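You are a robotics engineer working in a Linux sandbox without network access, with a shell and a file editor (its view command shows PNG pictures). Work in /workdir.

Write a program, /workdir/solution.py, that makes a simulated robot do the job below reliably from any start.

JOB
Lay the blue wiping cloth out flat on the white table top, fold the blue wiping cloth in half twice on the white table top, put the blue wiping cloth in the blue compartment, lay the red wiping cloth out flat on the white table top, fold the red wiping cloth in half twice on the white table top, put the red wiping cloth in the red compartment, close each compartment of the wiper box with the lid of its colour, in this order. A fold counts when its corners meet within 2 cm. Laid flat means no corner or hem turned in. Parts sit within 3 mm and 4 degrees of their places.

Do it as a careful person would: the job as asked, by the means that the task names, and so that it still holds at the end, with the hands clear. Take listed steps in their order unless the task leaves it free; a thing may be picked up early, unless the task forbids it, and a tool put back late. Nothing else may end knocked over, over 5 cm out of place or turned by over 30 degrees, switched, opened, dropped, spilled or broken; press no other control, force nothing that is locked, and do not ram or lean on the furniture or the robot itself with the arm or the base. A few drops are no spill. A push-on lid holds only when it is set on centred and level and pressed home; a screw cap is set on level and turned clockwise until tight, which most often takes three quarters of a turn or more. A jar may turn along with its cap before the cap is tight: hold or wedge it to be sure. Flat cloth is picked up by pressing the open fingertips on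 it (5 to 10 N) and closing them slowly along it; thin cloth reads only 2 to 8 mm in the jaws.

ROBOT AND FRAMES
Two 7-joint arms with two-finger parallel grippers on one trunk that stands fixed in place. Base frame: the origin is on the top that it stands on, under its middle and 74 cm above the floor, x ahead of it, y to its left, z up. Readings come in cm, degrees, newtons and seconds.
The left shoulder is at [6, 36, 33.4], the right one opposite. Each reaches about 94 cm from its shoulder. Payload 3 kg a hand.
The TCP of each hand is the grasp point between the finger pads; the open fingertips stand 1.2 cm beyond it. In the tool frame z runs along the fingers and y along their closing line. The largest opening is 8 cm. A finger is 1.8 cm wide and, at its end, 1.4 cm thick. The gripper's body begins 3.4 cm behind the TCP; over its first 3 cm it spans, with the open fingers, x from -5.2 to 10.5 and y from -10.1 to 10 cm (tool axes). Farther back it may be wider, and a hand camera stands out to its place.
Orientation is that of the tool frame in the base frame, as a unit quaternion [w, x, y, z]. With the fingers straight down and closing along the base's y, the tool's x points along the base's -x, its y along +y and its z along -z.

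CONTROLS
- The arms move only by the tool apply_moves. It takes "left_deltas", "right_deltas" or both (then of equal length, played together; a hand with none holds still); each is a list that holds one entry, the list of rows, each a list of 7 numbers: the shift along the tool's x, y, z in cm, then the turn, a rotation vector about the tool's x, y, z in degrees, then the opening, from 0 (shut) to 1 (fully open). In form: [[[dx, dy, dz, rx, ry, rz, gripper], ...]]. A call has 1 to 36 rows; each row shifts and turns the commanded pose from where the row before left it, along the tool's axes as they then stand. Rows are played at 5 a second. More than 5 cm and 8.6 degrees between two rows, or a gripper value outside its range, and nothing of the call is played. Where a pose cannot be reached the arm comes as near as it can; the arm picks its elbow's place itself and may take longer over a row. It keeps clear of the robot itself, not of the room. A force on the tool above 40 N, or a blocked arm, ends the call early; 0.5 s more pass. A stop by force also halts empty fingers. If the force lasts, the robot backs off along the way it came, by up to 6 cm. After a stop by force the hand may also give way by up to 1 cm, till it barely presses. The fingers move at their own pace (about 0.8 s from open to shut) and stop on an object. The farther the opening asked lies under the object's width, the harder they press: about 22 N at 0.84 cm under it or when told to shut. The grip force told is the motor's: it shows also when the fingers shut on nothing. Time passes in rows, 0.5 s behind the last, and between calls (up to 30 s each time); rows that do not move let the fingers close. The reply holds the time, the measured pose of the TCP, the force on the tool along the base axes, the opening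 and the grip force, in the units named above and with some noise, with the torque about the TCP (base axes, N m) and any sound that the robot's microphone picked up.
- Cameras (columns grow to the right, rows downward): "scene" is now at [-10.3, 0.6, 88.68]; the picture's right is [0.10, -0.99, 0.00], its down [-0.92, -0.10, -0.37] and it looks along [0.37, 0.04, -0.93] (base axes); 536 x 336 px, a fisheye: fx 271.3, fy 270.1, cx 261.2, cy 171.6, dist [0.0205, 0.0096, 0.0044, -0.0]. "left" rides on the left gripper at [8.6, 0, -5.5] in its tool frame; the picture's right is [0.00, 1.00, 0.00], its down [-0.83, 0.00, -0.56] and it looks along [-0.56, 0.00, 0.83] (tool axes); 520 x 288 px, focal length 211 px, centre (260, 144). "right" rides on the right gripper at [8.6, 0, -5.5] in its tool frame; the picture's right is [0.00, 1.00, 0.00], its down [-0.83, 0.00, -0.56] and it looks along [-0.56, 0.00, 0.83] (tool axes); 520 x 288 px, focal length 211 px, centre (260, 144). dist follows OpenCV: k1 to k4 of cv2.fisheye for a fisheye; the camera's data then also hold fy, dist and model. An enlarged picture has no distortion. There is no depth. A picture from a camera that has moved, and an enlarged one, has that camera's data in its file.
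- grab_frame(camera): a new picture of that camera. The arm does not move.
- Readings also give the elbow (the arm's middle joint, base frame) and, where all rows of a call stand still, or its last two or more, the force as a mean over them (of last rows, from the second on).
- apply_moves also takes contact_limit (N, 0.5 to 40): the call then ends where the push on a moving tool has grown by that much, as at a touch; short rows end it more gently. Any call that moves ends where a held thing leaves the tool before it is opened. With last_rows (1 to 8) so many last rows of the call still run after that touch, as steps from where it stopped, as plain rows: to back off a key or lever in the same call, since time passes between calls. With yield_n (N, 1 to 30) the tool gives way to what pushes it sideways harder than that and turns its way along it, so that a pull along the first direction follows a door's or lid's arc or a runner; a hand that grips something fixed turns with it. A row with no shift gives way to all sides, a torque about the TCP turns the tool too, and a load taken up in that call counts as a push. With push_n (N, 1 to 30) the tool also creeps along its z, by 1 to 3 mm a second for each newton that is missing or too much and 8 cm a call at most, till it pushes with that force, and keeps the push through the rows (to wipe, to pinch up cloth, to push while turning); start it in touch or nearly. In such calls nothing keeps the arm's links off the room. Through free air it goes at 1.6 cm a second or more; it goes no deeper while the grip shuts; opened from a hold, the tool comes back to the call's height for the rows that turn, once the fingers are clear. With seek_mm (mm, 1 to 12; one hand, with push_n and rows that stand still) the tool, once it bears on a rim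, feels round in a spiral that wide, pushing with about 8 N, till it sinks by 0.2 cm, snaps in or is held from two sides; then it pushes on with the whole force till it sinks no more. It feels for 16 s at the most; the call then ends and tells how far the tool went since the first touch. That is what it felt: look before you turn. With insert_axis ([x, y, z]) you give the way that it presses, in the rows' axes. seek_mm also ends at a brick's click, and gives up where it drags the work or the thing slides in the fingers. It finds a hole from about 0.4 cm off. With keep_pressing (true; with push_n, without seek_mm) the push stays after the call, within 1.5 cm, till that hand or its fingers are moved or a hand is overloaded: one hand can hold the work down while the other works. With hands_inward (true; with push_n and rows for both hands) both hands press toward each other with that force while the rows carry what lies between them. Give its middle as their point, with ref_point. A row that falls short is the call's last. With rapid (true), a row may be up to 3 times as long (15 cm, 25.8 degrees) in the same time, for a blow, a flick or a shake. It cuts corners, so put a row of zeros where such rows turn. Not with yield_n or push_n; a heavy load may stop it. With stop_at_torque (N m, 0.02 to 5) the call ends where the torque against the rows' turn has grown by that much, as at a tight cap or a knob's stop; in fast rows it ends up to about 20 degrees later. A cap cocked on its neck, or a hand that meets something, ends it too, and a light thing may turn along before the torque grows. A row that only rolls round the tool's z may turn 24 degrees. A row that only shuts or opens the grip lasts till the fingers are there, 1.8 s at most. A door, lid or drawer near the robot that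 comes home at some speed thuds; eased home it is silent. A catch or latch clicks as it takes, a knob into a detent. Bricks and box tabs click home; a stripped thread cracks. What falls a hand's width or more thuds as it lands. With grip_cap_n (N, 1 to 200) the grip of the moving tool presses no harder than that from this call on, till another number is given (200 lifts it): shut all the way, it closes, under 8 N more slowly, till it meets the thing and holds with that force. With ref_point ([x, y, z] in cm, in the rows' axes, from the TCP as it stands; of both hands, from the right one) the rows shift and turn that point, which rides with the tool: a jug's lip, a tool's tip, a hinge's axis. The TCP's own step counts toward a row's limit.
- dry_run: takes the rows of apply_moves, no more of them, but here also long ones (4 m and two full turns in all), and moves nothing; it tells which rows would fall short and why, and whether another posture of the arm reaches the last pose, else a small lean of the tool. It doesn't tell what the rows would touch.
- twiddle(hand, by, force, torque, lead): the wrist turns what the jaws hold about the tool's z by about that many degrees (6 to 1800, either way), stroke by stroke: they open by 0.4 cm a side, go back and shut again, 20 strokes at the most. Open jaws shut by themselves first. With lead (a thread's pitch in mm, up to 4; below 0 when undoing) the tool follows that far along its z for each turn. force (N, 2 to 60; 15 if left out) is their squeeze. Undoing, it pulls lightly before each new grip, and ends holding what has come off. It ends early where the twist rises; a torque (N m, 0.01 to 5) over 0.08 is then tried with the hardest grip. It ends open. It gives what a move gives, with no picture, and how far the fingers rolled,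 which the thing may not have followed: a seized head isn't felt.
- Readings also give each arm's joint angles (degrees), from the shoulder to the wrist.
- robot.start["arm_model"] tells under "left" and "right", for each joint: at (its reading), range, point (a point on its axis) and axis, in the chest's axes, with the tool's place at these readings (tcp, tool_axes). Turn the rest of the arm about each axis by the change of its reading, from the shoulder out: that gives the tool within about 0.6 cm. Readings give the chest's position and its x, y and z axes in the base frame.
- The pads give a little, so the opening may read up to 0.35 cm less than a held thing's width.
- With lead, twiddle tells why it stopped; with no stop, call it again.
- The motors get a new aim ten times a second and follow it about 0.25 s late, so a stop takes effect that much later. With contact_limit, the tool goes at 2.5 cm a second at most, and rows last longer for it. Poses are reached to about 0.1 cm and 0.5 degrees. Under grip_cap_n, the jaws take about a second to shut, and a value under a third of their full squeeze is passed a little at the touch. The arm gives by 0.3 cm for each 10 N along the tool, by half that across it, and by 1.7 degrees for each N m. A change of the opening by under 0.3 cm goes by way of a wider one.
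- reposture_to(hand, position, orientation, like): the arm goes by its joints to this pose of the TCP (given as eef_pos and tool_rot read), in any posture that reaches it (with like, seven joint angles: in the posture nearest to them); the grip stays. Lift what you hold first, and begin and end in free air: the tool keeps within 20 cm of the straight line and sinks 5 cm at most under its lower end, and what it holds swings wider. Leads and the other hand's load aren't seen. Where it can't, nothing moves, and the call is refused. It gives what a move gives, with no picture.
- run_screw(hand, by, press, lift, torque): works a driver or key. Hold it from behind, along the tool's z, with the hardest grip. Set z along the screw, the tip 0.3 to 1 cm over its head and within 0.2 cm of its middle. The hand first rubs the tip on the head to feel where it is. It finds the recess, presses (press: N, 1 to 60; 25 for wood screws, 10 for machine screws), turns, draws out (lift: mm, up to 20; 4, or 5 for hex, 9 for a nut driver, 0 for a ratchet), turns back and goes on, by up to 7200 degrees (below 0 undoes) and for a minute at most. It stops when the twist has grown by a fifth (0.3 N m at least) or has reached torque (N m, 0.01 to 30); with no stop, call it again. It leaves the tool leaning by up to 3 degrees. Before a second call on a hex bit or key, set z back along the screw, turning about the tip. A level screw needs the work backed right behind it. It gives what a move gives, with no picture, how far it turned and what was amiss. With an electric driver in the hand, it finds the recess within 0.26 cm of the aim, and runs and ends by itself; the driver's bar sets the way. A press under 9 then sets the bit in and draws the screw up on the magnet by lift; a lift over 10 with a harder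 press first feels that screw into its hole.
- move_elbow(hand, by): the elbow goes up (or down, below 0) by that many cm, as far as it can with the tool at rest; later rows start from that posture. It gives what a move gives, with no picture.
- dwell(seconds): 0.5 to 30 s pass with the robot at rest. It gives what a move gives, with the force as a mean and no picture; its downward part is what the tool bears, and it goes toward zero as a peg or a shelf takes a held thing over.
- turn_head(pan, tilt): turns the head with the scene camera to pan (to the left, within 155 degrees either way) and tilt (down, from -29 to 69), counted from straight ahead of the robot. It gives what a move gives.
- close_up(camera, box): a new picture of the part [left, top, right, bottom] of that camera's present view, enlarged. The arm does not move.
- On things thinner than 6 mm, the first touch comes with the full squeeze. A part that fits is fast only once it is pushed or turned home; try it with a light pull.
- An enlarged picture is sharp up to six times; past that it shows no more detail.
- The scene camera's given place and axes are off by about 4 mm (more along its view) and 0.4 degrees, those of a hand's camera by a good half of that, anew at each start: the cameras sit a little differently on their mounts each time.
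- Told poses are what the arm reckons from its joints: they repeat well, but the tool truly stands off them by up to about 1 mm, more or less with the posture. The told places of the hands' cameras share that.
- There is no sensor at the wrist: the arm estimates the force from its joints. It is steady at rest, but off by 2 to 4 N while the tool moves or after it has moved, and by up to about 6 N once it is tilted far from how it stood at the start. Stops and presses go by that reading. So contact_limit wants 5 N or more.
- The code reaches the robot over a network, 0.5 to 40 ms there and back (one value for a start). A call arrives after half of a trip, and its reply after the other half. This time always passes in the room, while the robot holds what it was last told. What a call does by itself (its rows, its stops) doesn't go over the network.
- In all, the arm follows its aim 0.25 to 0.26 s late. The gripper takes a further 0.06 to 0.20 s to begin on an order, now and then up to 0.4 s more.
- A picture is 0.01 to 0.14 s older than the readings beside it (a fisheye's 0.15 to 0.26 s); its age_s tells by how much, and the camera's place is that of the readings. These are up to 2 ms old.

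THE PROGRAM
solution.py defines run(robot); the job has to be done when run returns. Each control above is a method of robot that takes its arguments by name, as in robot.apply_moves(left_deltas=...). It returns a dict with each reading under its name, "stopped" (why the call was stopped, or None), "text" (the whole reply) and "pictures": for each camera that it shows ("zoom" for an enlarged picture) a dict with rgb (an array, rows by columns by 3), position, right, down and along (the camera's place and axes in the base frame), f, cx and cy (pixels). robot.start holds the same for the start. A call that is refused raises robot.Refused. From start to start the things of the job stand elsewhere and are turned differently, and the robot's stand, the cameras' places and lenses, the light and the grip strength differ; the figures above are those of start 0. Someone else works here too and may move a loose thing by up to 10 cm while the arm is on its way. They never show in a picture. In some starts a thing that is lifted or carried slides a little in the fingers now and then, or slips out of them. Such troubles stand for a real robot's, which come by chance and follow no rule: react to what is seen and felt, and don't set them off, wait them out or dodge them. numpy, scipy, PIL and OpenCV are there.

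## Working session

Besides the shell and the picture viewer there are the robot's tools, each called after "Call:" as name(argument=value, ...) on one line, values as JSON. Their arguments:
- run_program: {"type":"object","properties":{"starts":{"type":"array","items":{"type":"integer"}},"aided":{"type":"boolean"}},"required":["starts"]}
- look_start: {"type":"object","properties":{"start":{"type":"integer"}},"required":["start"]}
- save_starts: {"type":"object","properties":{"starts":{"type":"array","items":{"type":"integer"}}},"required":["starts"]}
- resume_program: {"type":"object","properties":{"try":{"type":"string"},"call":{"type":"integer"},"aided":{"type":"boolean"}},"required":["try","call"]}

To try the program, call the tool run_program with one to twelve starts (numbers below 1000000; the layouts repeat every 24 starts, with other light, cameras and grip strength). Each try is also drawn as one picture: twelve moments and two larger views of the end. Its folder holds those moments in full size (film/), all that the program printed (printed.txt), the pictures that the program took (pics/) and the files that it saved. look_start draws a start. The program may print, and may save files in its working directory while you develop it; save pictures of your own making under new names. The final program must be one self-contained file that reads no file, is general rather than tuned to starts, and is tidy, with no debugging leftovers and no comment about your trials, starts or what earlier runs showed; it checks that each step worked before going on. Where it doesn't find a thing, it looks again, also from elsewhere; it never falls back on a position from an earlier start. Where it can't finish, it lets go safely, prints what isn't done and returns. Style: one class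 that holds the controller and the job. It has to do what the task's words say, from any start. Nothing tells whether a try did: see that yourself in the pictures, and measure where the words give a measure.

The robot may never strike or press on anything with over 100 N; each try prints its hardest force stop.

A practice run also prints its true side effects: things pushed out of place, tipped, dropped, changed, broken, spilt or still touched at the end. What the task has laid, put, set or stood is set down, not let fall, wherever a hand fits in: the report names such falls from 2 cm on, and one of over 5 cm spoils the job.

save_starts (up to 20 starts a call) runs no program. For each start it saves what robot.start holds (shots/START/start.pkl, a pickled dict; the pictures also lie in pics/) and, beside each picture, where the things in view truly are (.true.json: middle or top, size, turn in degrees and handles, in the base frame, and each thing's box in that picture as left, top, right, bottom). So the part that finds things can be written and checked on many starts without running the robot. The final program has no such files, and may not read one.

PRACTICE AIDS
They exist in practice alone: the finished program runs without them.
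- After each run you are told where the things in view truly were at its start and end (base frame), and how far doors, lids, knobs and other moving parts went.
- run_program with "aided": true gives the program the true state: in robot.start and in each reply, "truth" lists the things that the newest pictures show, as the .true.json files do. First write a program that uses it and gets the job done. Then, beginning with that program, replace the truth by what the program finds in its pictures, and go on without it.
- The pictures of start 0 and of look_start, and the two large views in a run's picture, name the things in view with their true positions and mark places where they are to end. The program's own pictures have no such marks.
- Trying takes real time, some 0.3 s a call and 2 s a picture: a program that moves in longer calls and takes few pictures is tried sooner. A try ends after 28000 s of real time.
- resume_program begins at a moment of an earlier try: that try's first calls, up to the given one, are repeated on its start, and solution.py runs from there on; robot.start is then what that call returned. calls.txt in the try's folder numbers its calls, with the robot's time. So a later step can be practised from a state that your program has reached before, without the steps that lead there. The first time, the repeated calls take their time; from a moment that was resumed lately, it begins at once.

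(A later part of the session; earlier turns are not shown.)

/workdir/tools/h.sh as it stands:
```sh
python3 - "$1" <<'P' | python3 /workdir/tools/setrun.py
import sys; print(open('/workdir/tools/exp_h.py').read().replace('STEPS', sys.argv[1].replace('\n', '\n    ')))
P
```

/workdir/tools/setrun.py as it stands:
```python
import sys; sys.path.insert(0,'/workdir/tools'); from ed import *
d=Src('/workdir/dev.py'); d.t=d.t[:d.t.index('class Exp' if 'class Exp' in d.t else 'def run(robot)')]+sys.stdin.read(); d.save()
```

```bash
cd /workdir; python3 - <<'E'
import glob,cv2,numpy as np
rows=[]
for st in ('1023','1018','2412'):
    A=sorted(glob.glob(f'runs/060_start{st}/pics/*.png')); Z=[f for f in A if 'zoom' in f]; z=Z[-9] if st!='2412' else Z[-6]; i=A.index(z); print(A[i-2:i+2])
    a=cv2.imread(A[i-1])[138:278,134:386]; b=cv2.imread(z)
    rows.append(np.hstack([cv2.resize((255*(i/255)**.6).astype(np.uint8),(780,432),interpolation=cv2.INTER_CUBIC) for i in (a,b)]))
cv2.imwrite('view/a.png',np.vstack(rows))
E
```

```text
['runs/060_start1023/pics/108_left.png', 'runs/060_start1023/pics/112_left.png', 'runs/060_start1023/pics/115_zoom.png', 'runs/060_start1023/pics/118_zoom.png']
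['runs/060_start1018/pics/110_left.png', 'runs/060_start1018/pics/114_left.png', 'runs/060_start1018/pics/117_zoom.png', 'runs/060_start1018/pics/120_zoom.png']
['runs/060_start2412/pics/149_left.png', 'runs/060_start2412/pics/153_left.png', 'runs/060_start2412/pics/156_zoom.png', 'runs/060_start2412/pics/159_zoom.png']
```

View /workdir/view/a.png

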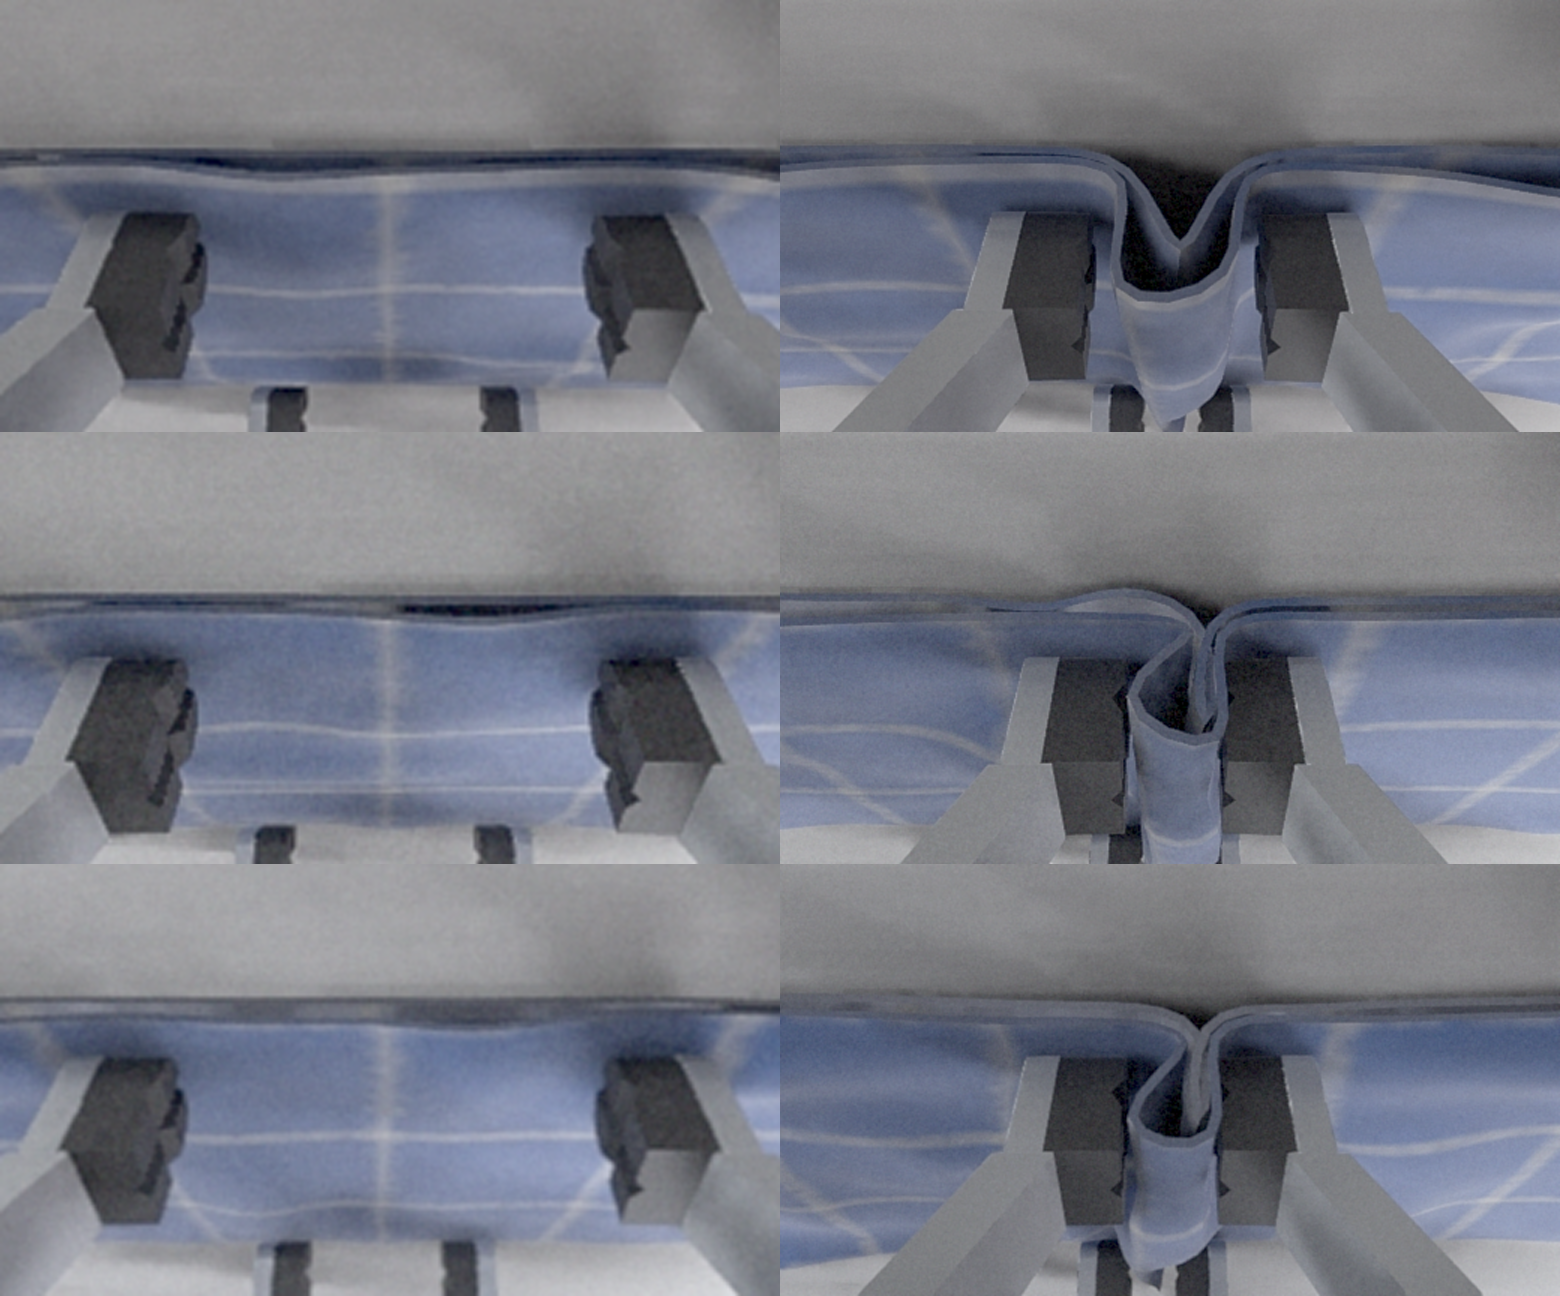

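```bash
cd /workdir; bash tools/h.sh "begin(3.6, 14, (6.1, 5.9)); s.look('pressed'); up(None, .25); s.rows(Lh, [3.6] * 5, 0, -1.2); s.look('pushed'); up(None, 1.0); s.rows(Lh, [3.6] * 3, 0, 1.9); up(None, .7)
s.press({'left': s.aim['left'][:2].copy()}, 1.5, 10); s.look('margin'); s.to(HANDS, 2.2); s.look('2.2'); s.to(HANDS, 1.0); s.look('1.0'); s.to(HANDS, 0); s.look('shut'); hang()"
```

```text
(no output)
```

Call:
resume_program(try="040_start3", call=97, aided=true)

```text
start 3: the program ran to its end; ended at 232 s after 27 calls; force stops 0; side effects: wiper blue is still touched; picture: runs/062_start3/film.png
truly, at the start (base frame, cm): blue wiping cloth middle [48.5, -15.3, 1.8], its own corners [[47.1, -16.9, 0.1], [41.3, -9.3, 3.0], [44.9, -18.1, 5.2], [58.4, -21.1, 0.1]], 25% lying open; white table top top [19.5, 11.0, 0.0], turned 90.0 degrees; blue compartment top [48.3, 39.0, 0.4], turned 90.0 degrees; red wiping cloth middle [22.5, -16.7, 1.5], its own corners [[23.2, -27.4, 0.1], [26.2, -18.1, 0.1], [31.3, -6.5, 0.1], [14.7, -11.4, 0.1]], 32% lying open; red compartment top [28.7, 39.0, 0.4], turned 90.0 degrees; blue lid middle [14.7, 65.6, 1.8], turned 129.0 degrees; red lid middle [48.7, 61.6, 1.8], turned 94.0 degrees
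truly, at the end (base frame, cm): blue wiping cloth middle [40.4, -3.4, 8.1], its own corners [[44.8, -2.7, 0.1], [46.7, 0.8, 2.1], [45.7, 2.7, 1.9], [41.8, 1.3, 0.1]], 9% lying open; white table top top [19.5, 11.0, 0.0], turned 90.0 degrees; blue compartment top [48.3, 39.0, 0.4], turned 90.0 degrees; red wiping cloth middle [47.6, -47.1, 2.2], its own corners [[45.8, -52.2, 0.1], [52.6, -44.9, 0.1], [56.3, -51.2, 0.5], [48.3, -45.9, 0.2]], 19% lying open; red compartment top [28.7, 39.0, 0.4], turned 90.0 degrees; blue lid middle [14.7, 65.6, 1.8], turned 129.0 degrees; red lid middle [48.7, 61.6, 1.8], turned 94.0 degrees; wiper box middle [38.5, 39.0, 2.5], turned 90.0 degrees
```

```bash
cd /workdir; grep -v 'app r' runs/062_start3/log.txt | cut -c1-100; cat runs/062_start3/printed.txt | tail -5
```

```text
[1 206|2] app l [46.99,61.99,17.02] F [1.0,-0.0,1.0] w 3.99 q [-30,5,-2,140,0,35,-122]
[2 206|3] > survey 27.2 62.0
[3 210|6] app l [45.46,0.89,9.63] F [2.0,1.0,0.0] w 3.69 q [7,24,31,130,2,32,-104]
[4 211|8] app l [45.44,1.0,1.97] F [2.0,-1.0,2.0] w 3.69 q [12,35,26,128,-4,24,-102]
[5 213|12] app l [45.72,0.95,1.69] F [2.0,-1.0,2.0] w 3.57 q [12,36,25,127,-4,24,-102]
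[6 214|15] app l [45.79,0.92,1.63] F [1.0,0.0,8.0] w 3.57 q [12,36,25,127,-4,24,-102]
[7 215|18] app l [45.79,0.92,1.63] F [1.0,0.0,8.0] w 3.57 q [12,36,25,127,-4,24,-102]
[8 215|20] app l [45.79,0.92,1.64] F [1.0,0.0,7.0] w 3.57 q [12,36,25,127,-4,24,-102]
[9 215|21] > T pressed 3.6 3.57 [0.0,0.0,-0.3,-0.3] [0.0,0.1,0.3,0.3]
[10 216|24] app l [45.69,0.97,1.92] F [2.0,-1.0,-0.0] w 3.57 q [11,36,26,127,-4,24,-102]
[11 218|29] app l [44.81,0.22,1.94] F [2.0,0.0,1.0] w 3.57 q [12,36,26,128,-4,24,-101]
[12 218|30] > T pushed 3.57 3.57 [0.0,0.0,-0.3,-0.3] [0.0,0.1,0.3,0.3]
[13 219|33] app l [44.82,0.13,2.67] F [2.0,-0.0,0.0] w 3.57 q [12,34,26,128,-3,24,-101]
[14 220|37] app l [46.25,1.41,2.7] F [0.0,-2.0,1.0] w 3.57 q [10,35,26,127,-4,25,-103]
[15 221|40] app l [46.28,1.42,2.37] F [1.0,-2.0,1.0] w 3.57 q [10,35,26,127,-4,25,-103]
[16 222|44] app l [46.13,1.4,1.66] F [1.0,-0.0,3.0] w 3.57 q [11,36,25,127,-4,24,-103]
[17 222|46] app l [46.17,1.35,1.63] F [-1.0,0.0,8.0] w 3.57 q [11,36,25,127,-4,24,-102]
[18 222|47] > T margin 3.6 3.57 [0.0,0.0,-0.3,-0.2] [0.0,0.1,0.3,0.4]
[19 225|58] app l [46.23,1.3,1.64] F [0.0,-1.0,8.0] w 1.95 q [11,36,25,127,-4,23,-102]
[20 225|59] > T 2.2 2.04 1.95 [0.6,0.6,-1.2,-1.1] [-0.0,0.0,0.6,0.6]
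[21 227|66] app l [46.24,1.34,1.64] F [2.0,-3.0,7.0] w 0.87 q [11,36,25,126,-4,24,-102]
[22 227|67] > T 1.0 0.87 0.87 [1.1,1.1,-1.7,-1.6] [-0.1,0.1,0.5,0.6]
[23 229|75] app l [46.26,1.32,1.63] F [-0.0,-2.0,10.0] w 0.24 q [10,36,26,127,-4,24,-103]
[24 229|76] > T shut 0.39 0.24 [1.3,1.3,-1.9,-1.6] [-0.0,-0.1,0.7,0.6]
[25 232|85] app l [46.05,1.35,16.29] F [-0.0,-2.0,0.0] w 0.24 q [1,16,37,129,6,41,-106]
[27 232|87] >> in 0.39 0.24 [0.7,-1.4,0.5,-1.5] y [0.1,-3.6,0.6,-3.2]
```

View /workdir/runs/062_start3/shots.png

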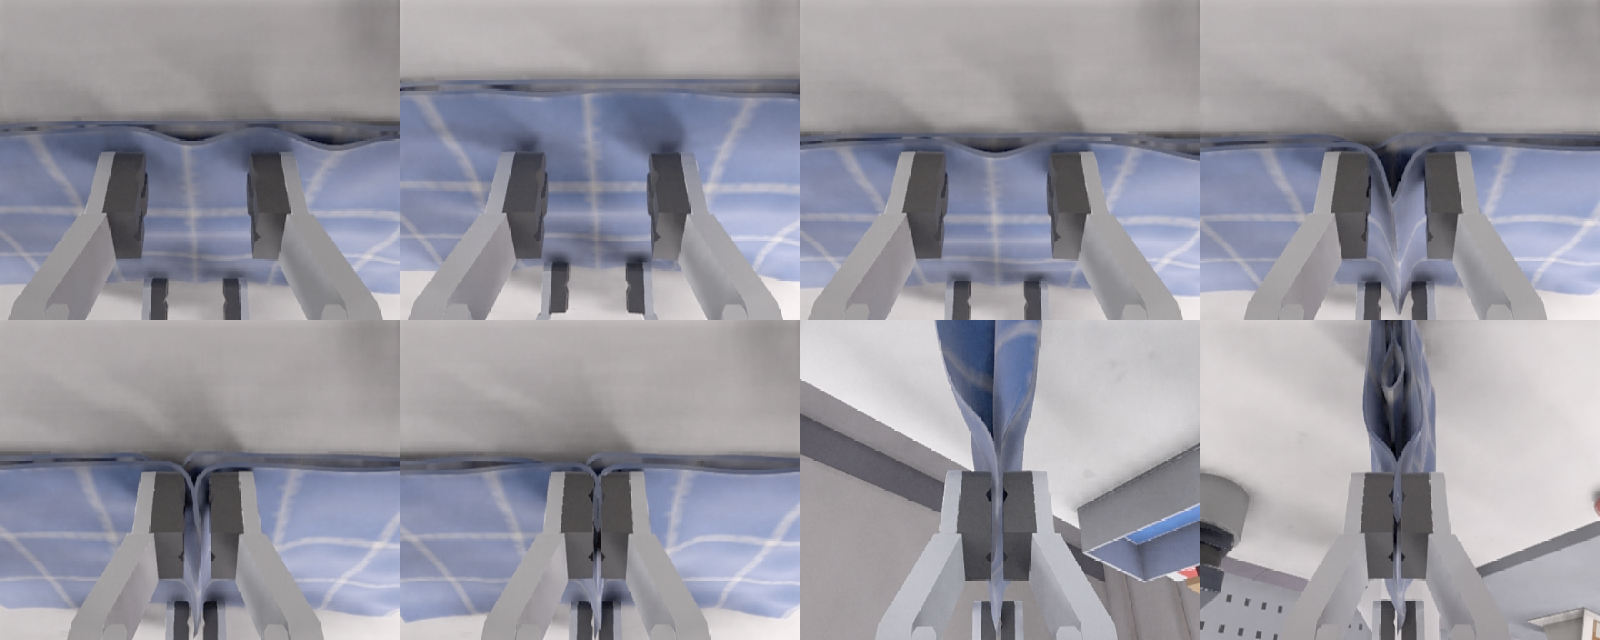

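```bash
cd /workdir; bash tools/h.sh "begin(3.6, 14, (6.1, 5.9)); up(None, .08); s.rows(Lh, [3.6] * 5, 0, -1.3); s.look('pushed'); up(None, 1.0); s.rows(Lh, [3.6] * 3, 0, 2.5); up(None, .7)
s.press({'left': s.aim['left'][:2].copy()}, 1.5, 10); s.look('margin'); s.to(HANDS, 2.2); s.look('2.2'); s.to(HANDS, 1.0); s.look('1.0'); s.to(HANDS, 0); s.look('shut'); up(1.5, 1.5); s.look('up'); hang()"
```

```text
(no output)
```

Call:
resume_program(try="040_start3", call=97, aided=true)

```text
start 3: the program ran to its end; ended at 235 s after 27 calls; force stops 0; side effects: wiper blue is still touched; picture: runs/063_start3/film.png
truly, at the start (base frame, cm): blue wiping cloth middle [48.5, -15.3, 1.8], its own corners [[47.1, -16.9, 0.1], [41.3, -9.3, 3.0], [44.9, -18.1, 5.2], [58.4, -21.1, 0.1]], 25% lying open; white table top top [19.5, 11.0, 0.0], turned 90.0 degrees; blue compartment top [48.3, 39.0, 0.4], turned 90.0 degrees; red wiping cloth middle [22.5, -16.7, 1.5], its own corners [[23.2, -27.4, 0.1], [26.2, -18.1, 0.1], [31.3, -6.5, 0.1], [14.7, -11.4, 0.1]], 32% lying open; red compartment top [28.7, 39.0, 0.4], turned 90.0 degrees; blue lid middle [14.7, 65.6, 1.8], turned 129.0 degrees; red lid middle [48.7, 61.6, 1.8], turned 94.0 degrees
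truly, at the end (base frame, cm): blue wiping cloth middle [40.0, -3.8, 9.8], its own corners [[42.0, -2.4, 0.1], [47.4, 0.5, 4.2], [46.1, 0.9, 3.6], [39.8, -2.4, 0.1]], 10% lying open; white table top top [19.5, 11.0, 0.0], turned 90.0 degrees; blue compartment top [48.3, 39.0, 0.4], turned 90.0 degrees; red wiping cloth middle [47.6, -47.1, 2.2], its own corners [[45.8, -52.2, 0.1], [52.6, -44.9, 0.1], [56.3, -51.2, 0.5], [48.3, -45.9, 0.2]], 19% lying open; red compartment top [28.7, 39.0, 0.4], turned 90.0 degrees; blue lid middle [14.7, 65.6, 1.8], turned 129.0 degrees; red lid middle [48.7, 61.6, 1.8], turned 94.0 degrees; wiper box middle [38.5, 39.0, 2.5], turned 90.0 degrees
```

```bash
cd /workdir; grep -v 'app r' runs/063_start3/log.txt | cut -c1-70 | tail -n +5; cat runs/063_start3/printed.txt | tail -5
```

```text
[5 213|13] app l [45.63,0.96,1.66] F [2.0,-0.0,4.0] w 3.39 q [12,36,25
[6 214|16] app l [45.65,0.92,1.62] F [2.0,-2.0,8.0] w 3.45 q [12,36,25
[7 215|20] app l [45.57,0.97,1.73] F [3.0,-1.0,1.0] w 3.39 q [12,36,25
[8 217|28] app l [44.58,0.06,1.76] F [3.0,-1.0,1.0] w 3.39 q [13,36,26
[9 217|30] > T pushed 3.6 3.39 [0.3,0.3,-0.5,-0.5] [-0.1,-0.0,0.2,0.2]
[10 219|34] app l [44.65,0.09,2.61] F [1.0,-2.0,-0.0] w 3.57 q [12,34,
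[11 220|38] app l [46.52,1.71,2.62] F [-0.0,-3.0,1.0] w 3.57 q [10,35,
[12 220|40] app l [46.54,1.71,2.32] F [0.0,-2.0,1.0] w 3.57 q [10,35,2
[13 222|43] app l [46.43,1.8,1.48] F [1.0,-1.0,2.0] w 3.6 q [10,36,25,
[14 222|46] app l [46.5,1.79,1.41] F [-0.0,-0.0,7.0] w 3.6 q [10,36,25
[15 223|49] app l [46.5,1.77,1.39] F [-0.0,0.0,11.0] w 3.6 q [10,37,25
[16 223|50] > T margin 3.6 3.6 [-0.1,0.0,-0.2,-0.2] [-0.1,0.0,0.2,0.2]
[17 226|56] app l [46.56,1.72,1.42] F [-0.0,-3.0,9.0] w 2.1 q [10,37,2
[18 226|57] > T 2.2 2.04 2.1 [0.6,0.6,-1.0,-1.0] [-0.0,-0.0,0.4,0.5]
[19 228|64] app l [46.57,1.73,1.42] F [0.0,-2.0,9.0] w 0.9 q [10,37,25
[20 228|65] > T 1.0 0.93 0.9 [1.1,1.1,-1.7,-1.6] [-0.1,-0.1,0.5,0.6]
[21 230|72] app l [46.54,1.71,1.42] F [0.0,-1.0,8.0] w 0.21 q [10,37,2
[22 230|73] > T shut 0.36 0.21 [1.5,1.5,-1.9,-1.9] [-0.0,-0.0,0.6,0.6]
[23 232|79] app l [46.35,1.8,3.09] F [-0.0,-2.0,0.0] w 0.21 q [9,34,27
[24 232|80] > T up 0.36 0.21 [1.7,1.7,-1.9,-1.8] [-0.1,-0.1,0.5,0.5]
[25 235|91] app l [46.37,1.77,18.06] F [-0.0,-3.0,1.0] w 0.21 q [0,14,
[27 235|93] >> in 0.36 0.21 [0.9,-3.1,0.4,-3.1] y [-0.1,-6.0,-0.8,-7.7
```

View /workdir/runs/063_start3/shots.png

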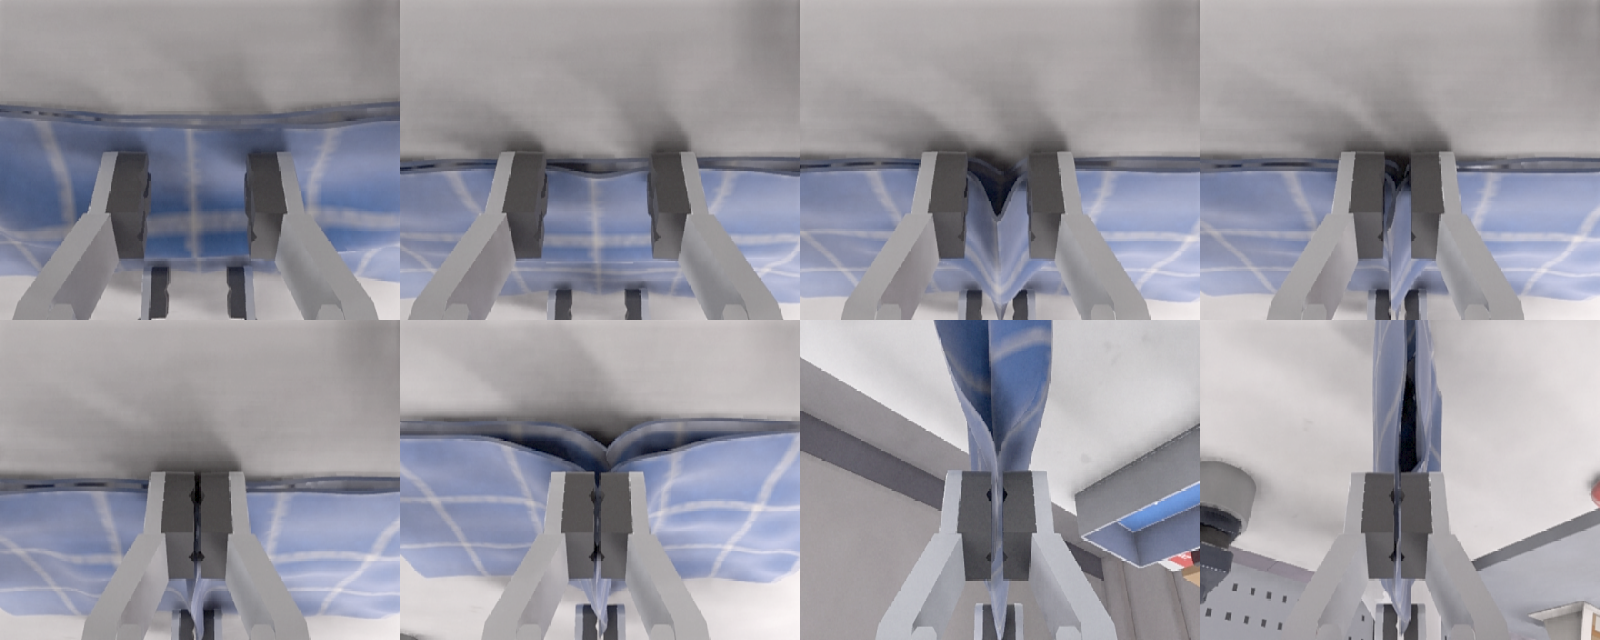

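```bash
cd /workdir; ls; wc -l core.py dev.py; sed -n 1,330p core.py
```

```text
base.py
core.py
dev.py
exp.py
old
pics
runs
shots
solution.py
start0
tools
view
  973 core.py
  139 dev.py
 1112 total
"""Flatten, fold and stow two wiping cloths, then close the wiper box with its two lids."""
import re
from itertools import chain, product
from types import SimpleNamespace

import cv2
import numpy as np
from scipy.spatial.transform import Rotation

HANDS = ("right", "left")
COLOURS = ("blue", "red")
SIDE = {"right": -1, "left": 1}
SHOULDER = {"right": np.array([6.0, -36.0]), "left": np.array([6.0, 36.0])}
PARK = {"right": (53, -44), "left": (47, 62)}
REST_POSTURE = [-15, 10, 0, 135, 0, 35, -105]
AHEAD, LEFT = np.eye(2)
WAYS = np.array([(1, 0), (0, 1), (-1, 0), (0, -1)])
CLOTH, CELL = 30.0, 5.0         # side of a cloth and of one square of its check, cm
OPENING, RIM, PITCH = 18.4, 5.0, 19.6       # a compartment: inner side, wall height, distance to the other one
LID, LID_TOP, SEATED = 19.0, 0.95, 5.25     # a lid: side, height of its plate on the table and on the box
TOUCH = 1.4                     # height of the TCP when the fingertips meet one layer of cloth
GIVE = 0.03                     # how far an arm gives along its tool, cm for each newton
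EMPTY = 0.08                    # shut jaws that read less than this hold nothing
# The way of the TCP that trails a hanging cloth out on the table: distance before the end, and height.
TRAIL = ((46.5, 39), (39, 35.8), (30, 29), (19.5, 20.5), (11.2, 12.7), (5.5, 6), (3, 2.7), (0, 2.7))
# The way of the TCP that lays a folded cloth into a compartment: distance past its middle, and height.
STOW_LAY = ((-25, 5), (-18, 5), (-11.5, 10.5), (-7, 10.5), (-1.5, 8.5), (5.4, 5.5), (4.3, 2.9))


def unit(vector):
    return np.asarray(vector, float) / (np.linalg.norm(vector) + 1e-9)


def across(vector):
    return np.array([-vector[1], vector[0]])


def bearing(vector):
    return np.degrees(np.arctan2(vector[1], vector[0]))


def heading(degrees):
    return np.array([np.cos(np.radians(degrees)), np.sin(np.radians(degrees))])


def nearest_turn(angle, to, period):
    return (angle - to + period / 2) % period - period / 2 + to


def disc(size):
    return cv2.getStructuringElement(cv2.MORPH_ELLIPSE, (int(size) | 1, int(size) | 1))


def pose(xy=(np.nan, np.nan), z=np.nan, yaw=np.nan, lean=(np.nan, np.nan), gap=np.nan):
    """A waypoint; what is left out stays as it is. lean tips the wrist that way, in degrees."""
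    return np.array([*xy, z, yaw, *lean, gap], float)


def attitude(waypoint):
    """The tool's orientation at a waypoint: fingers down, turned by yaw, then leant."""
    return (Rotation.from_rotvec([-waypoint[5], waypoint[4], 0], degrees=True)
            * Rotation.from_euler("z", waypoint[3], degrees=True) * Rotation.from_quat([0, 1, 0, 0]))


class WiperJob:
    """The controller of the robot and the job that it does."""

    def __init__(self, robot):
        self.robot = robot
        self.state = dict(robot.start)
        self.aim = {hand: pose(yaw=0, gap=8) for hand in HANDS}
        for hand in HANDS:
            self.adopt_pose(hand)
        self.scene = None                   # the newest picture of the scene camera
        self.scene_shift = np.zeros(2)      # error of the scene camera on the table, from the hand cameras
        self.hand_errors = {hand: np.zeros(3) for hand in HANDS}    # of each hand's camera, along its own axes
        self.seats = {}                     # where each compartment was last seen
        self.lids, self.lid_rests = {}, {}  # where each lid was last set down, and where it lay at first
        self.table_end = None               # x of the far edge of the table
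        self.held_edge = np.zeros(2)        # the way that the edge last held points, as the cloth was laid down
        self.chance = np.random.default_rng(0)      # varies the choice among pinches that are about as good

    @property
    def box_side(self):
        """y of the box wall that faces the cloths."""
        return min(seat.middle[1] for seat in self.seats.values()) - PITCH / 2

    @property
    def lane(self):
        """y of the middle of the place where cloths are worked."""
        return self.box_side - 31

    # ------------------------------------------------------------------ motion

    def call(self, control, **arguments):
        reply = getattr(self.robot, control)(**arguments)
        self.state.update(reply)
        return reply

    def position(self, hand):
        return np.array(self.state[hand + "_eef_pos"], float)

    def width(self, hand):
        return self.state[hand + "_gripper_width"]

    def adopt_pose(self, hand):
        """Take the measured pose as the one that the next rows start from."""
        turn = Rotation.from_quat(np.roll(self.state[hand + "_tool_rot"], -1))
        up = turn.apply([0, 0, -1])
        lean = unit(up[:2]) * np.degrees(np.arccos(min(1.0, up[2])))
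        upright = Rotation.from_rotvec([lean[1], -lean[0], 0], degrees=True) * turn
        yaw = nearest_turn(bearing(upright.apply([-1, 0, 0])), self.aim[hand][3], 360)
        place = self.position(hand)
        self.aim[hand] = pose(place[:2], place[2], yaw, lean, self.aim[hand][6])

    def move(self, paths, step=4.8, hold=0, **options):
        """Lead the hands through their waypoints in step with each other; tell whether they arrived."""
        tracks = {hand: [self.aim[hand]] for hand in paths}
        for index in range(max(map(len, paths.values()))):
            goals, count = {}, 1
            for hand, path in paths.items():
                last, goal = tracks[hand][-1], path[min(index, len(path) - 1)]
                goals[hand] = np.where(np.isnan(goal), last, goal)
                change = goals[hand] - last
                count = max(count, np.linalg.norm(change[:3]) / step, np.linalg.norm(change[3:6]) / 7.5,
                            -change[6] / (2.5 * step))
            for hand, track in tracks.items():
                track.extend(np.linspace(track[-1], goals[hand], int(np.ceil(count)) + 1)[1:])
        tracks = {hand: np.array(track + track[-1:] * hold) for hand, track in tracks.items()}
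        while True:
            done, stopped = self.play({hand: track[:37] for hand, track in tracks.items()}, options)
            tracks = {hand: track[done:] for hand, track in tracks.items()}
            if stopped and not ("left the tool" in stopped and self.holding(paths)):
                return False
            if all(len(track) == 1 for track in tracks.values()):
                return True
            if stopped:         # only a spare pleat has slid out of the jaws
                return self.move({hand: track[1:] for hand, track in tracks.items()}, step, **options)

    def play(self, tracks, options):
        """Play one call's worth of poses; give the number of rows done, and the reason if they ended short."""
        rows = {hand + "_deltas": [[[*attitude(a).inv().apply(b[:3] - a[:3]).tolist(),
                                     *(attitude(a).inv() * attitude(b)).as_rotvec(degrees=True).tolist(),
                                     float(np.clip(b[6] / 8, 0, 1))] for a, b in zip(track, track[1:])]]
                for hand, track in tracks.items()}
        stopped = self.call("apply_moves", **rows, **options)["stopped"]
        last_row = re.search(r"row (\d+)", stopped or "")
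        done = min(int(last_row[1]) if last_row else 36, *(len(track) - 1 for track in tracks.values()))
        short = [hand for hand, track in tracks.items() if np.linalg.norm(track[-1, :3] - self.position(hand)) > 1.5]
        for hand, track in tracks.items():
            self.aim[hand] = track[done]
            if stopped or hand in short:
                self.adopt_pose(hand)
        return done, stopped or ("fell short" if short else None)

    @staticmethod
    def easy_lean(hand, xy):
        """Near its own shoulder an arm reaches the table only with the wrist leant outward."""
        outward = xy - SHOULDER[hand]
        return unit(outward) * np.clip(2.5 * (33 - np.linalg.norm(outward)), 0, 38)

    def arc(self, hand, goal, clear):
        """Waypoints that lift a hand to a clear height and swing it round its shoulder to the goal."""
        start = self.aim[hand].copy()
        start[2] = max(start[2], clear)
        goal = np.where(np.isnan(goal), start, goal)
        first, last = start[:2] - SHOULDER[hand], goal[:2] - SHOULDER[hand]
        shares = np.linspace(0, 1, 2 + int(abs(bearing(last) - bearing(first)) // 25))
        path = [start + share * (goal - start) for share in shares]
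        for share, point in zip(shares, path):
            reach = np.interp(share, [0, 1], [np.linalg.norm(first), np.linalg.norm(last)])
            point[:2] = SHOULDER[hand] + reach * heading(np.interp(share, [0, 1], [bearing(first), bearing(last)]))
        return path

    def travel(self, goals, clear=10):
        return self.move({hand: self.arc(hand, goal, clear) for hand, goal in goals.items()})

    def park(self):
        """Take both open hands out of the scene camera's way, with the elbows in their rest posture."""
        self.let_go()
        goals = {hand: pose(PARK[hand], 17, -90 * SIDE[hand], (0, 0), 4) for hand in HANDS}
        away = {hand: goal for hand, goal in goals.items() if np.abs(self.aim[hand] - goal).max() > 1}
        if away:
            self.travel(away)
        for hand, goal in goals.items():
            astray = np.linalg.norm(self.position(hand) - goal[:3]) > 2
            if astray or abs(self.state[hand + "_joint angles"][2]) > 20:
                try:
                    self.call("reposture_to", hand=hand, position=goal[:3].tolist(),
                              orientation=np.roll(attitude(goal).as_quat(), 1).tolist(), like=REST_POSTURE)
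                    self.aim[hand] = goal
                    self.adopt_pose(hand)
                except self.robot.Refused:
                    self.travel({hand: goal}, clear=20)

    # ------------------------------------------------------------------ pictures

    @staticmethod
    def project(camera, points):
        rays = np.asarray(points, float) - camera["position"]
        x, y, z = rays @ camera["right"], rays @ camera["down"], rays @ camera["along"]
        if camera.get("model") == "fisheye":
            radius = np.hypot(x, y) + 1e-9
            angle = np.arctan2(radius, z)
            scale = angle * np.polyval([*camera["dist"][::-1], 1], angle ** 2) / radius
        else:
            scale = 1 / np.maximum(z, 1e-3)
        return np.stack([camera["cx"] + camera["f"] * x * scale,
                         camera["cy"] + camera.get("fy", camera["f"]) * y * scale], -1)

    def picture(self, name):
        camera = dict(self.call("grab_frame", camera=name)["pictures"][name])
        axes = [camera[key] for key in ("right", "down", "along")]
        camera["position"] = camera["position"] + self.hand_errors.get(name, np.zeros(3)) @ axes
        return camera

    def centre_camera(self, hand):
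        """The two fingers mirror each other: where their axis lies in the picture tells how far aside the camera sits."""
        camera = self.picture(hand)
        column, row = self.project(camera, self.position(hand))
        band = camera["rgb"][int(row) - 12:int(row) + 25].astype(np.float32).mean(2)
        edges = np.abs(cv2.Sobel(np.log(band + 10), -1, 1, 0))
        match = cv2.matchTemplate(edges[:, 110:-110], cv2.flip(edges[:, 140:-140], 1), cv2.TM_CCOEFF_NORMED)
        axis = (edges.shape[1] - 1 + match.argmax() - 30) / 2
        depth = (self.position(hand) - camera["position"]) @ camera["along"]
        self.hand_errors[hand][0] += (column - axis) * depth / camera["f"]

    def top_view(self, camera, low, high, scale, height=0.2, shift=(0, 0)):
        """The picture drawn onto a level plane; columns run along x and rows along y, scale a cm."""
        x, y = np.meshgrid(*(np.arange(low[k], high[k], 1 / scale) - shift[k] for k in (0, 1)))
        pixels = self.project(camera, np.stack([x, y, np.full_like(x, height)], -1)).astype(np.float32)
        image = cv2.remap(np.ascontiguousarray(camera["rgb"]), pixels, None, cv2.INTER_LINEAR)
        image = cv2.GaussianBlur(image.astype(np.float32), (0, 0), 0.07 * scale)
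        bright = image.max(2)
        table = (bright - image.min(2) < 0.25 * bright) & (bright > 30)
        white = np.median(image[table & (bright >= np.median(bright[table]))], 0) if table.any() else 160
        return SimpleNamespace(image=image / white, low=np.asarray(low, float), scale=scale, height=height)

    @staticmethod
    def tint(view, colour):
        """How blue or how red each pixel is, whatever its brightness."""
        red, green, blue = np.moveaxis(view.image, 2, 0)
        strong, weak = (blue, red) if colour == "blue" else (red, np.maximum(green, blue))
        return (strong - weak) / (strong + weak + 0.1)

    def painted(self, view, colour, least):
        """Where a view has at least that much of the colour, with lettering and thin lines closed over."""
        mask = (self.tint(view, colour) > least).astype(np.uint8)
        mask = cv2.morphologyEx(mask, cv2.MORPH_CLOSE, disc(1.1 * view.scale))
        return cv2.morphologyEx(mask, cv2.MORPH_OPEN, disc(1.5 * view.scale))

    @staticmethod
    def sample(view, layer, points):
        """A layer of a view at these points of the table; zero outside of the view."""
        x, y = np.moveaxis(np.round((points - view.low) * view.scale).astype(int), -1, 0)
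        inside = (x >= 0) & (y >= 0) & (x < layer.shape[1]) & (y < layer.shape[0])
        return layer[y * inside, x * inside] * inside

    @staticmethod
    def outlines(view, mask, least):
        """The outlines, in cm, of the patches of a mask that cover at least that area; largest first."""
        contours = cv2.findContours(mask.astype(np.uint8), cv2.RETR_LIST, cv2.CHAIN_APPROX_NONE)[0]
        outlines = [(contour[:, 0] / view.scale + view.low).astype(np.float32) for contour in contours]
        return sorted((line for line in outlines if cv2.contourArea(line) >= least), key=cv2.contourArea, reverse=True)

    def survey(self):
        """Take a scene picture; find the box and the far edge of the table in it, which bound the work place."""
        self.scene = self.picture("scene")
        view = self.top_view(self.scene, (5, 10), (70, 80), 3, 0.4, self.scene_shift)
        blues, reds = ([np.percentile(line, 90, axis=0) - OPENING / 2 + 0.2
                        for line in self.outlines(view, self.painted(view, colour, 0.3), 120)] for colour in COLOURS)
        pairs = [pair for pair in product(blues, reds) if np.linalg.norm(pair[0] - pair[1] - PITCH * AHEAD) < 5]
        if not pairs:
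            return False
        if not self.seats or all(np.linalg.norm(self.seats[colour].middle - middle) > 2.5
                                 for colour, middle in zip(COLOURS, pairs[0])):
            self.seats = {colour: SimpleNamespace(middle=middle, angle=0.0) for colour, middle in zip(COLOURS, pairs[0])}
        if self.table_end is None:
            view = self.top_view(self.scene, (50, self.lane - 20), (75, self.lane + 25), 4, height=0)
            bright = np.median(view.image.mean(2), 0)
            self.table_end = 50 + (np.argmax(bright[:-4] - bright[4:]) + 2) / 4
        return True

    # ------------------------------------------------------------------ seeing cloth

    def mark_cloth(self, view, colour):
        """Add to a view where the cloth is, and where it is without the white lines of its check."""
        tint = self.tint(view, colour)
        view.mask = cv2.morphologyEx((tint > 0.2).astype(np.uint8), cv2.MORPH_CLOSE, disc(1.1 * view.scale))
        plain = (tint > 0.2) & (tint > 0.72 * cv2.morphologyEx(tint, cv2.MORPH_CLOSE, disc(1.3 * view.scale)))
        view.plain = cv2.morphologyEx(plain.astype(np.uint8), cv2.MORPH_OPEN, disc(0.7 * view.scale))
        return view

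    def rough_outline(self, colour):
        view = self.top_view(self.scene, (5, -60), (self.table_end + 5, self.box_side - 0.5), 3, shift=self.scene_shift)
        outlines = self.outlines(view, self.mark_cloth(view, colour).mask, 40)
        return outlines[0] if outlines else None

    def find_cloth(self, colour):
        """A sharp top view of the cloth with its outline and its flat facets, or None."""
        for pan in (None, -35, 25, 0):
            if pan is not None:
                self.call("turn_head", pan=pan, tilt=58)
            self.survey()
            outline = self.rough_outline(colour)
            if outline is None:
                continue
            low, high = outline.min(0) - 4, outline.max(0) + 4
            pixels = self.project(self.scene, np.c_[outline - self.scene_shift, np.zeros(len(outline))])
            size = np.array(self.scene["rgb"].shape[1::-1])
            half = min(np.ptp(pixels, axis=0).max() / 2 + 10, size[1] / 2)
            middle = np.clip((pixels.min(0) + pixels.max(0)) / 2, half, size - half)
            box = [int(value) for value in (*(middle - half), *(middle + half))]
            zoom = self.call("close_up", camera="scene", box=box)["pictures"]["zoom"]
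            height = np.interp(cv2.contourArea(outline), [230, 430, 800], [1.0, 0.5, 0.2])
            cloth = self.read_cloth(self.top_view(zoom, low, high, 10, height, self.scene_shift), colour)
            if cloth:
                return cloth
        return None

    def read_cloth(self, view, colour):
        outlines = self.outlines(view, self.mark_cloth(view, colour).mask, 40)
        if not outlines:
            return None
        moments = cv2.moments(outlines[0])
        view.colour, view.outline, view.area = colour, outlines[0], moments["m00"]
        view.middle = np.array([moments["m10"], moments["m01"]]) / moments["m00"]
        view.facets = self.facets(view)
        return view
```

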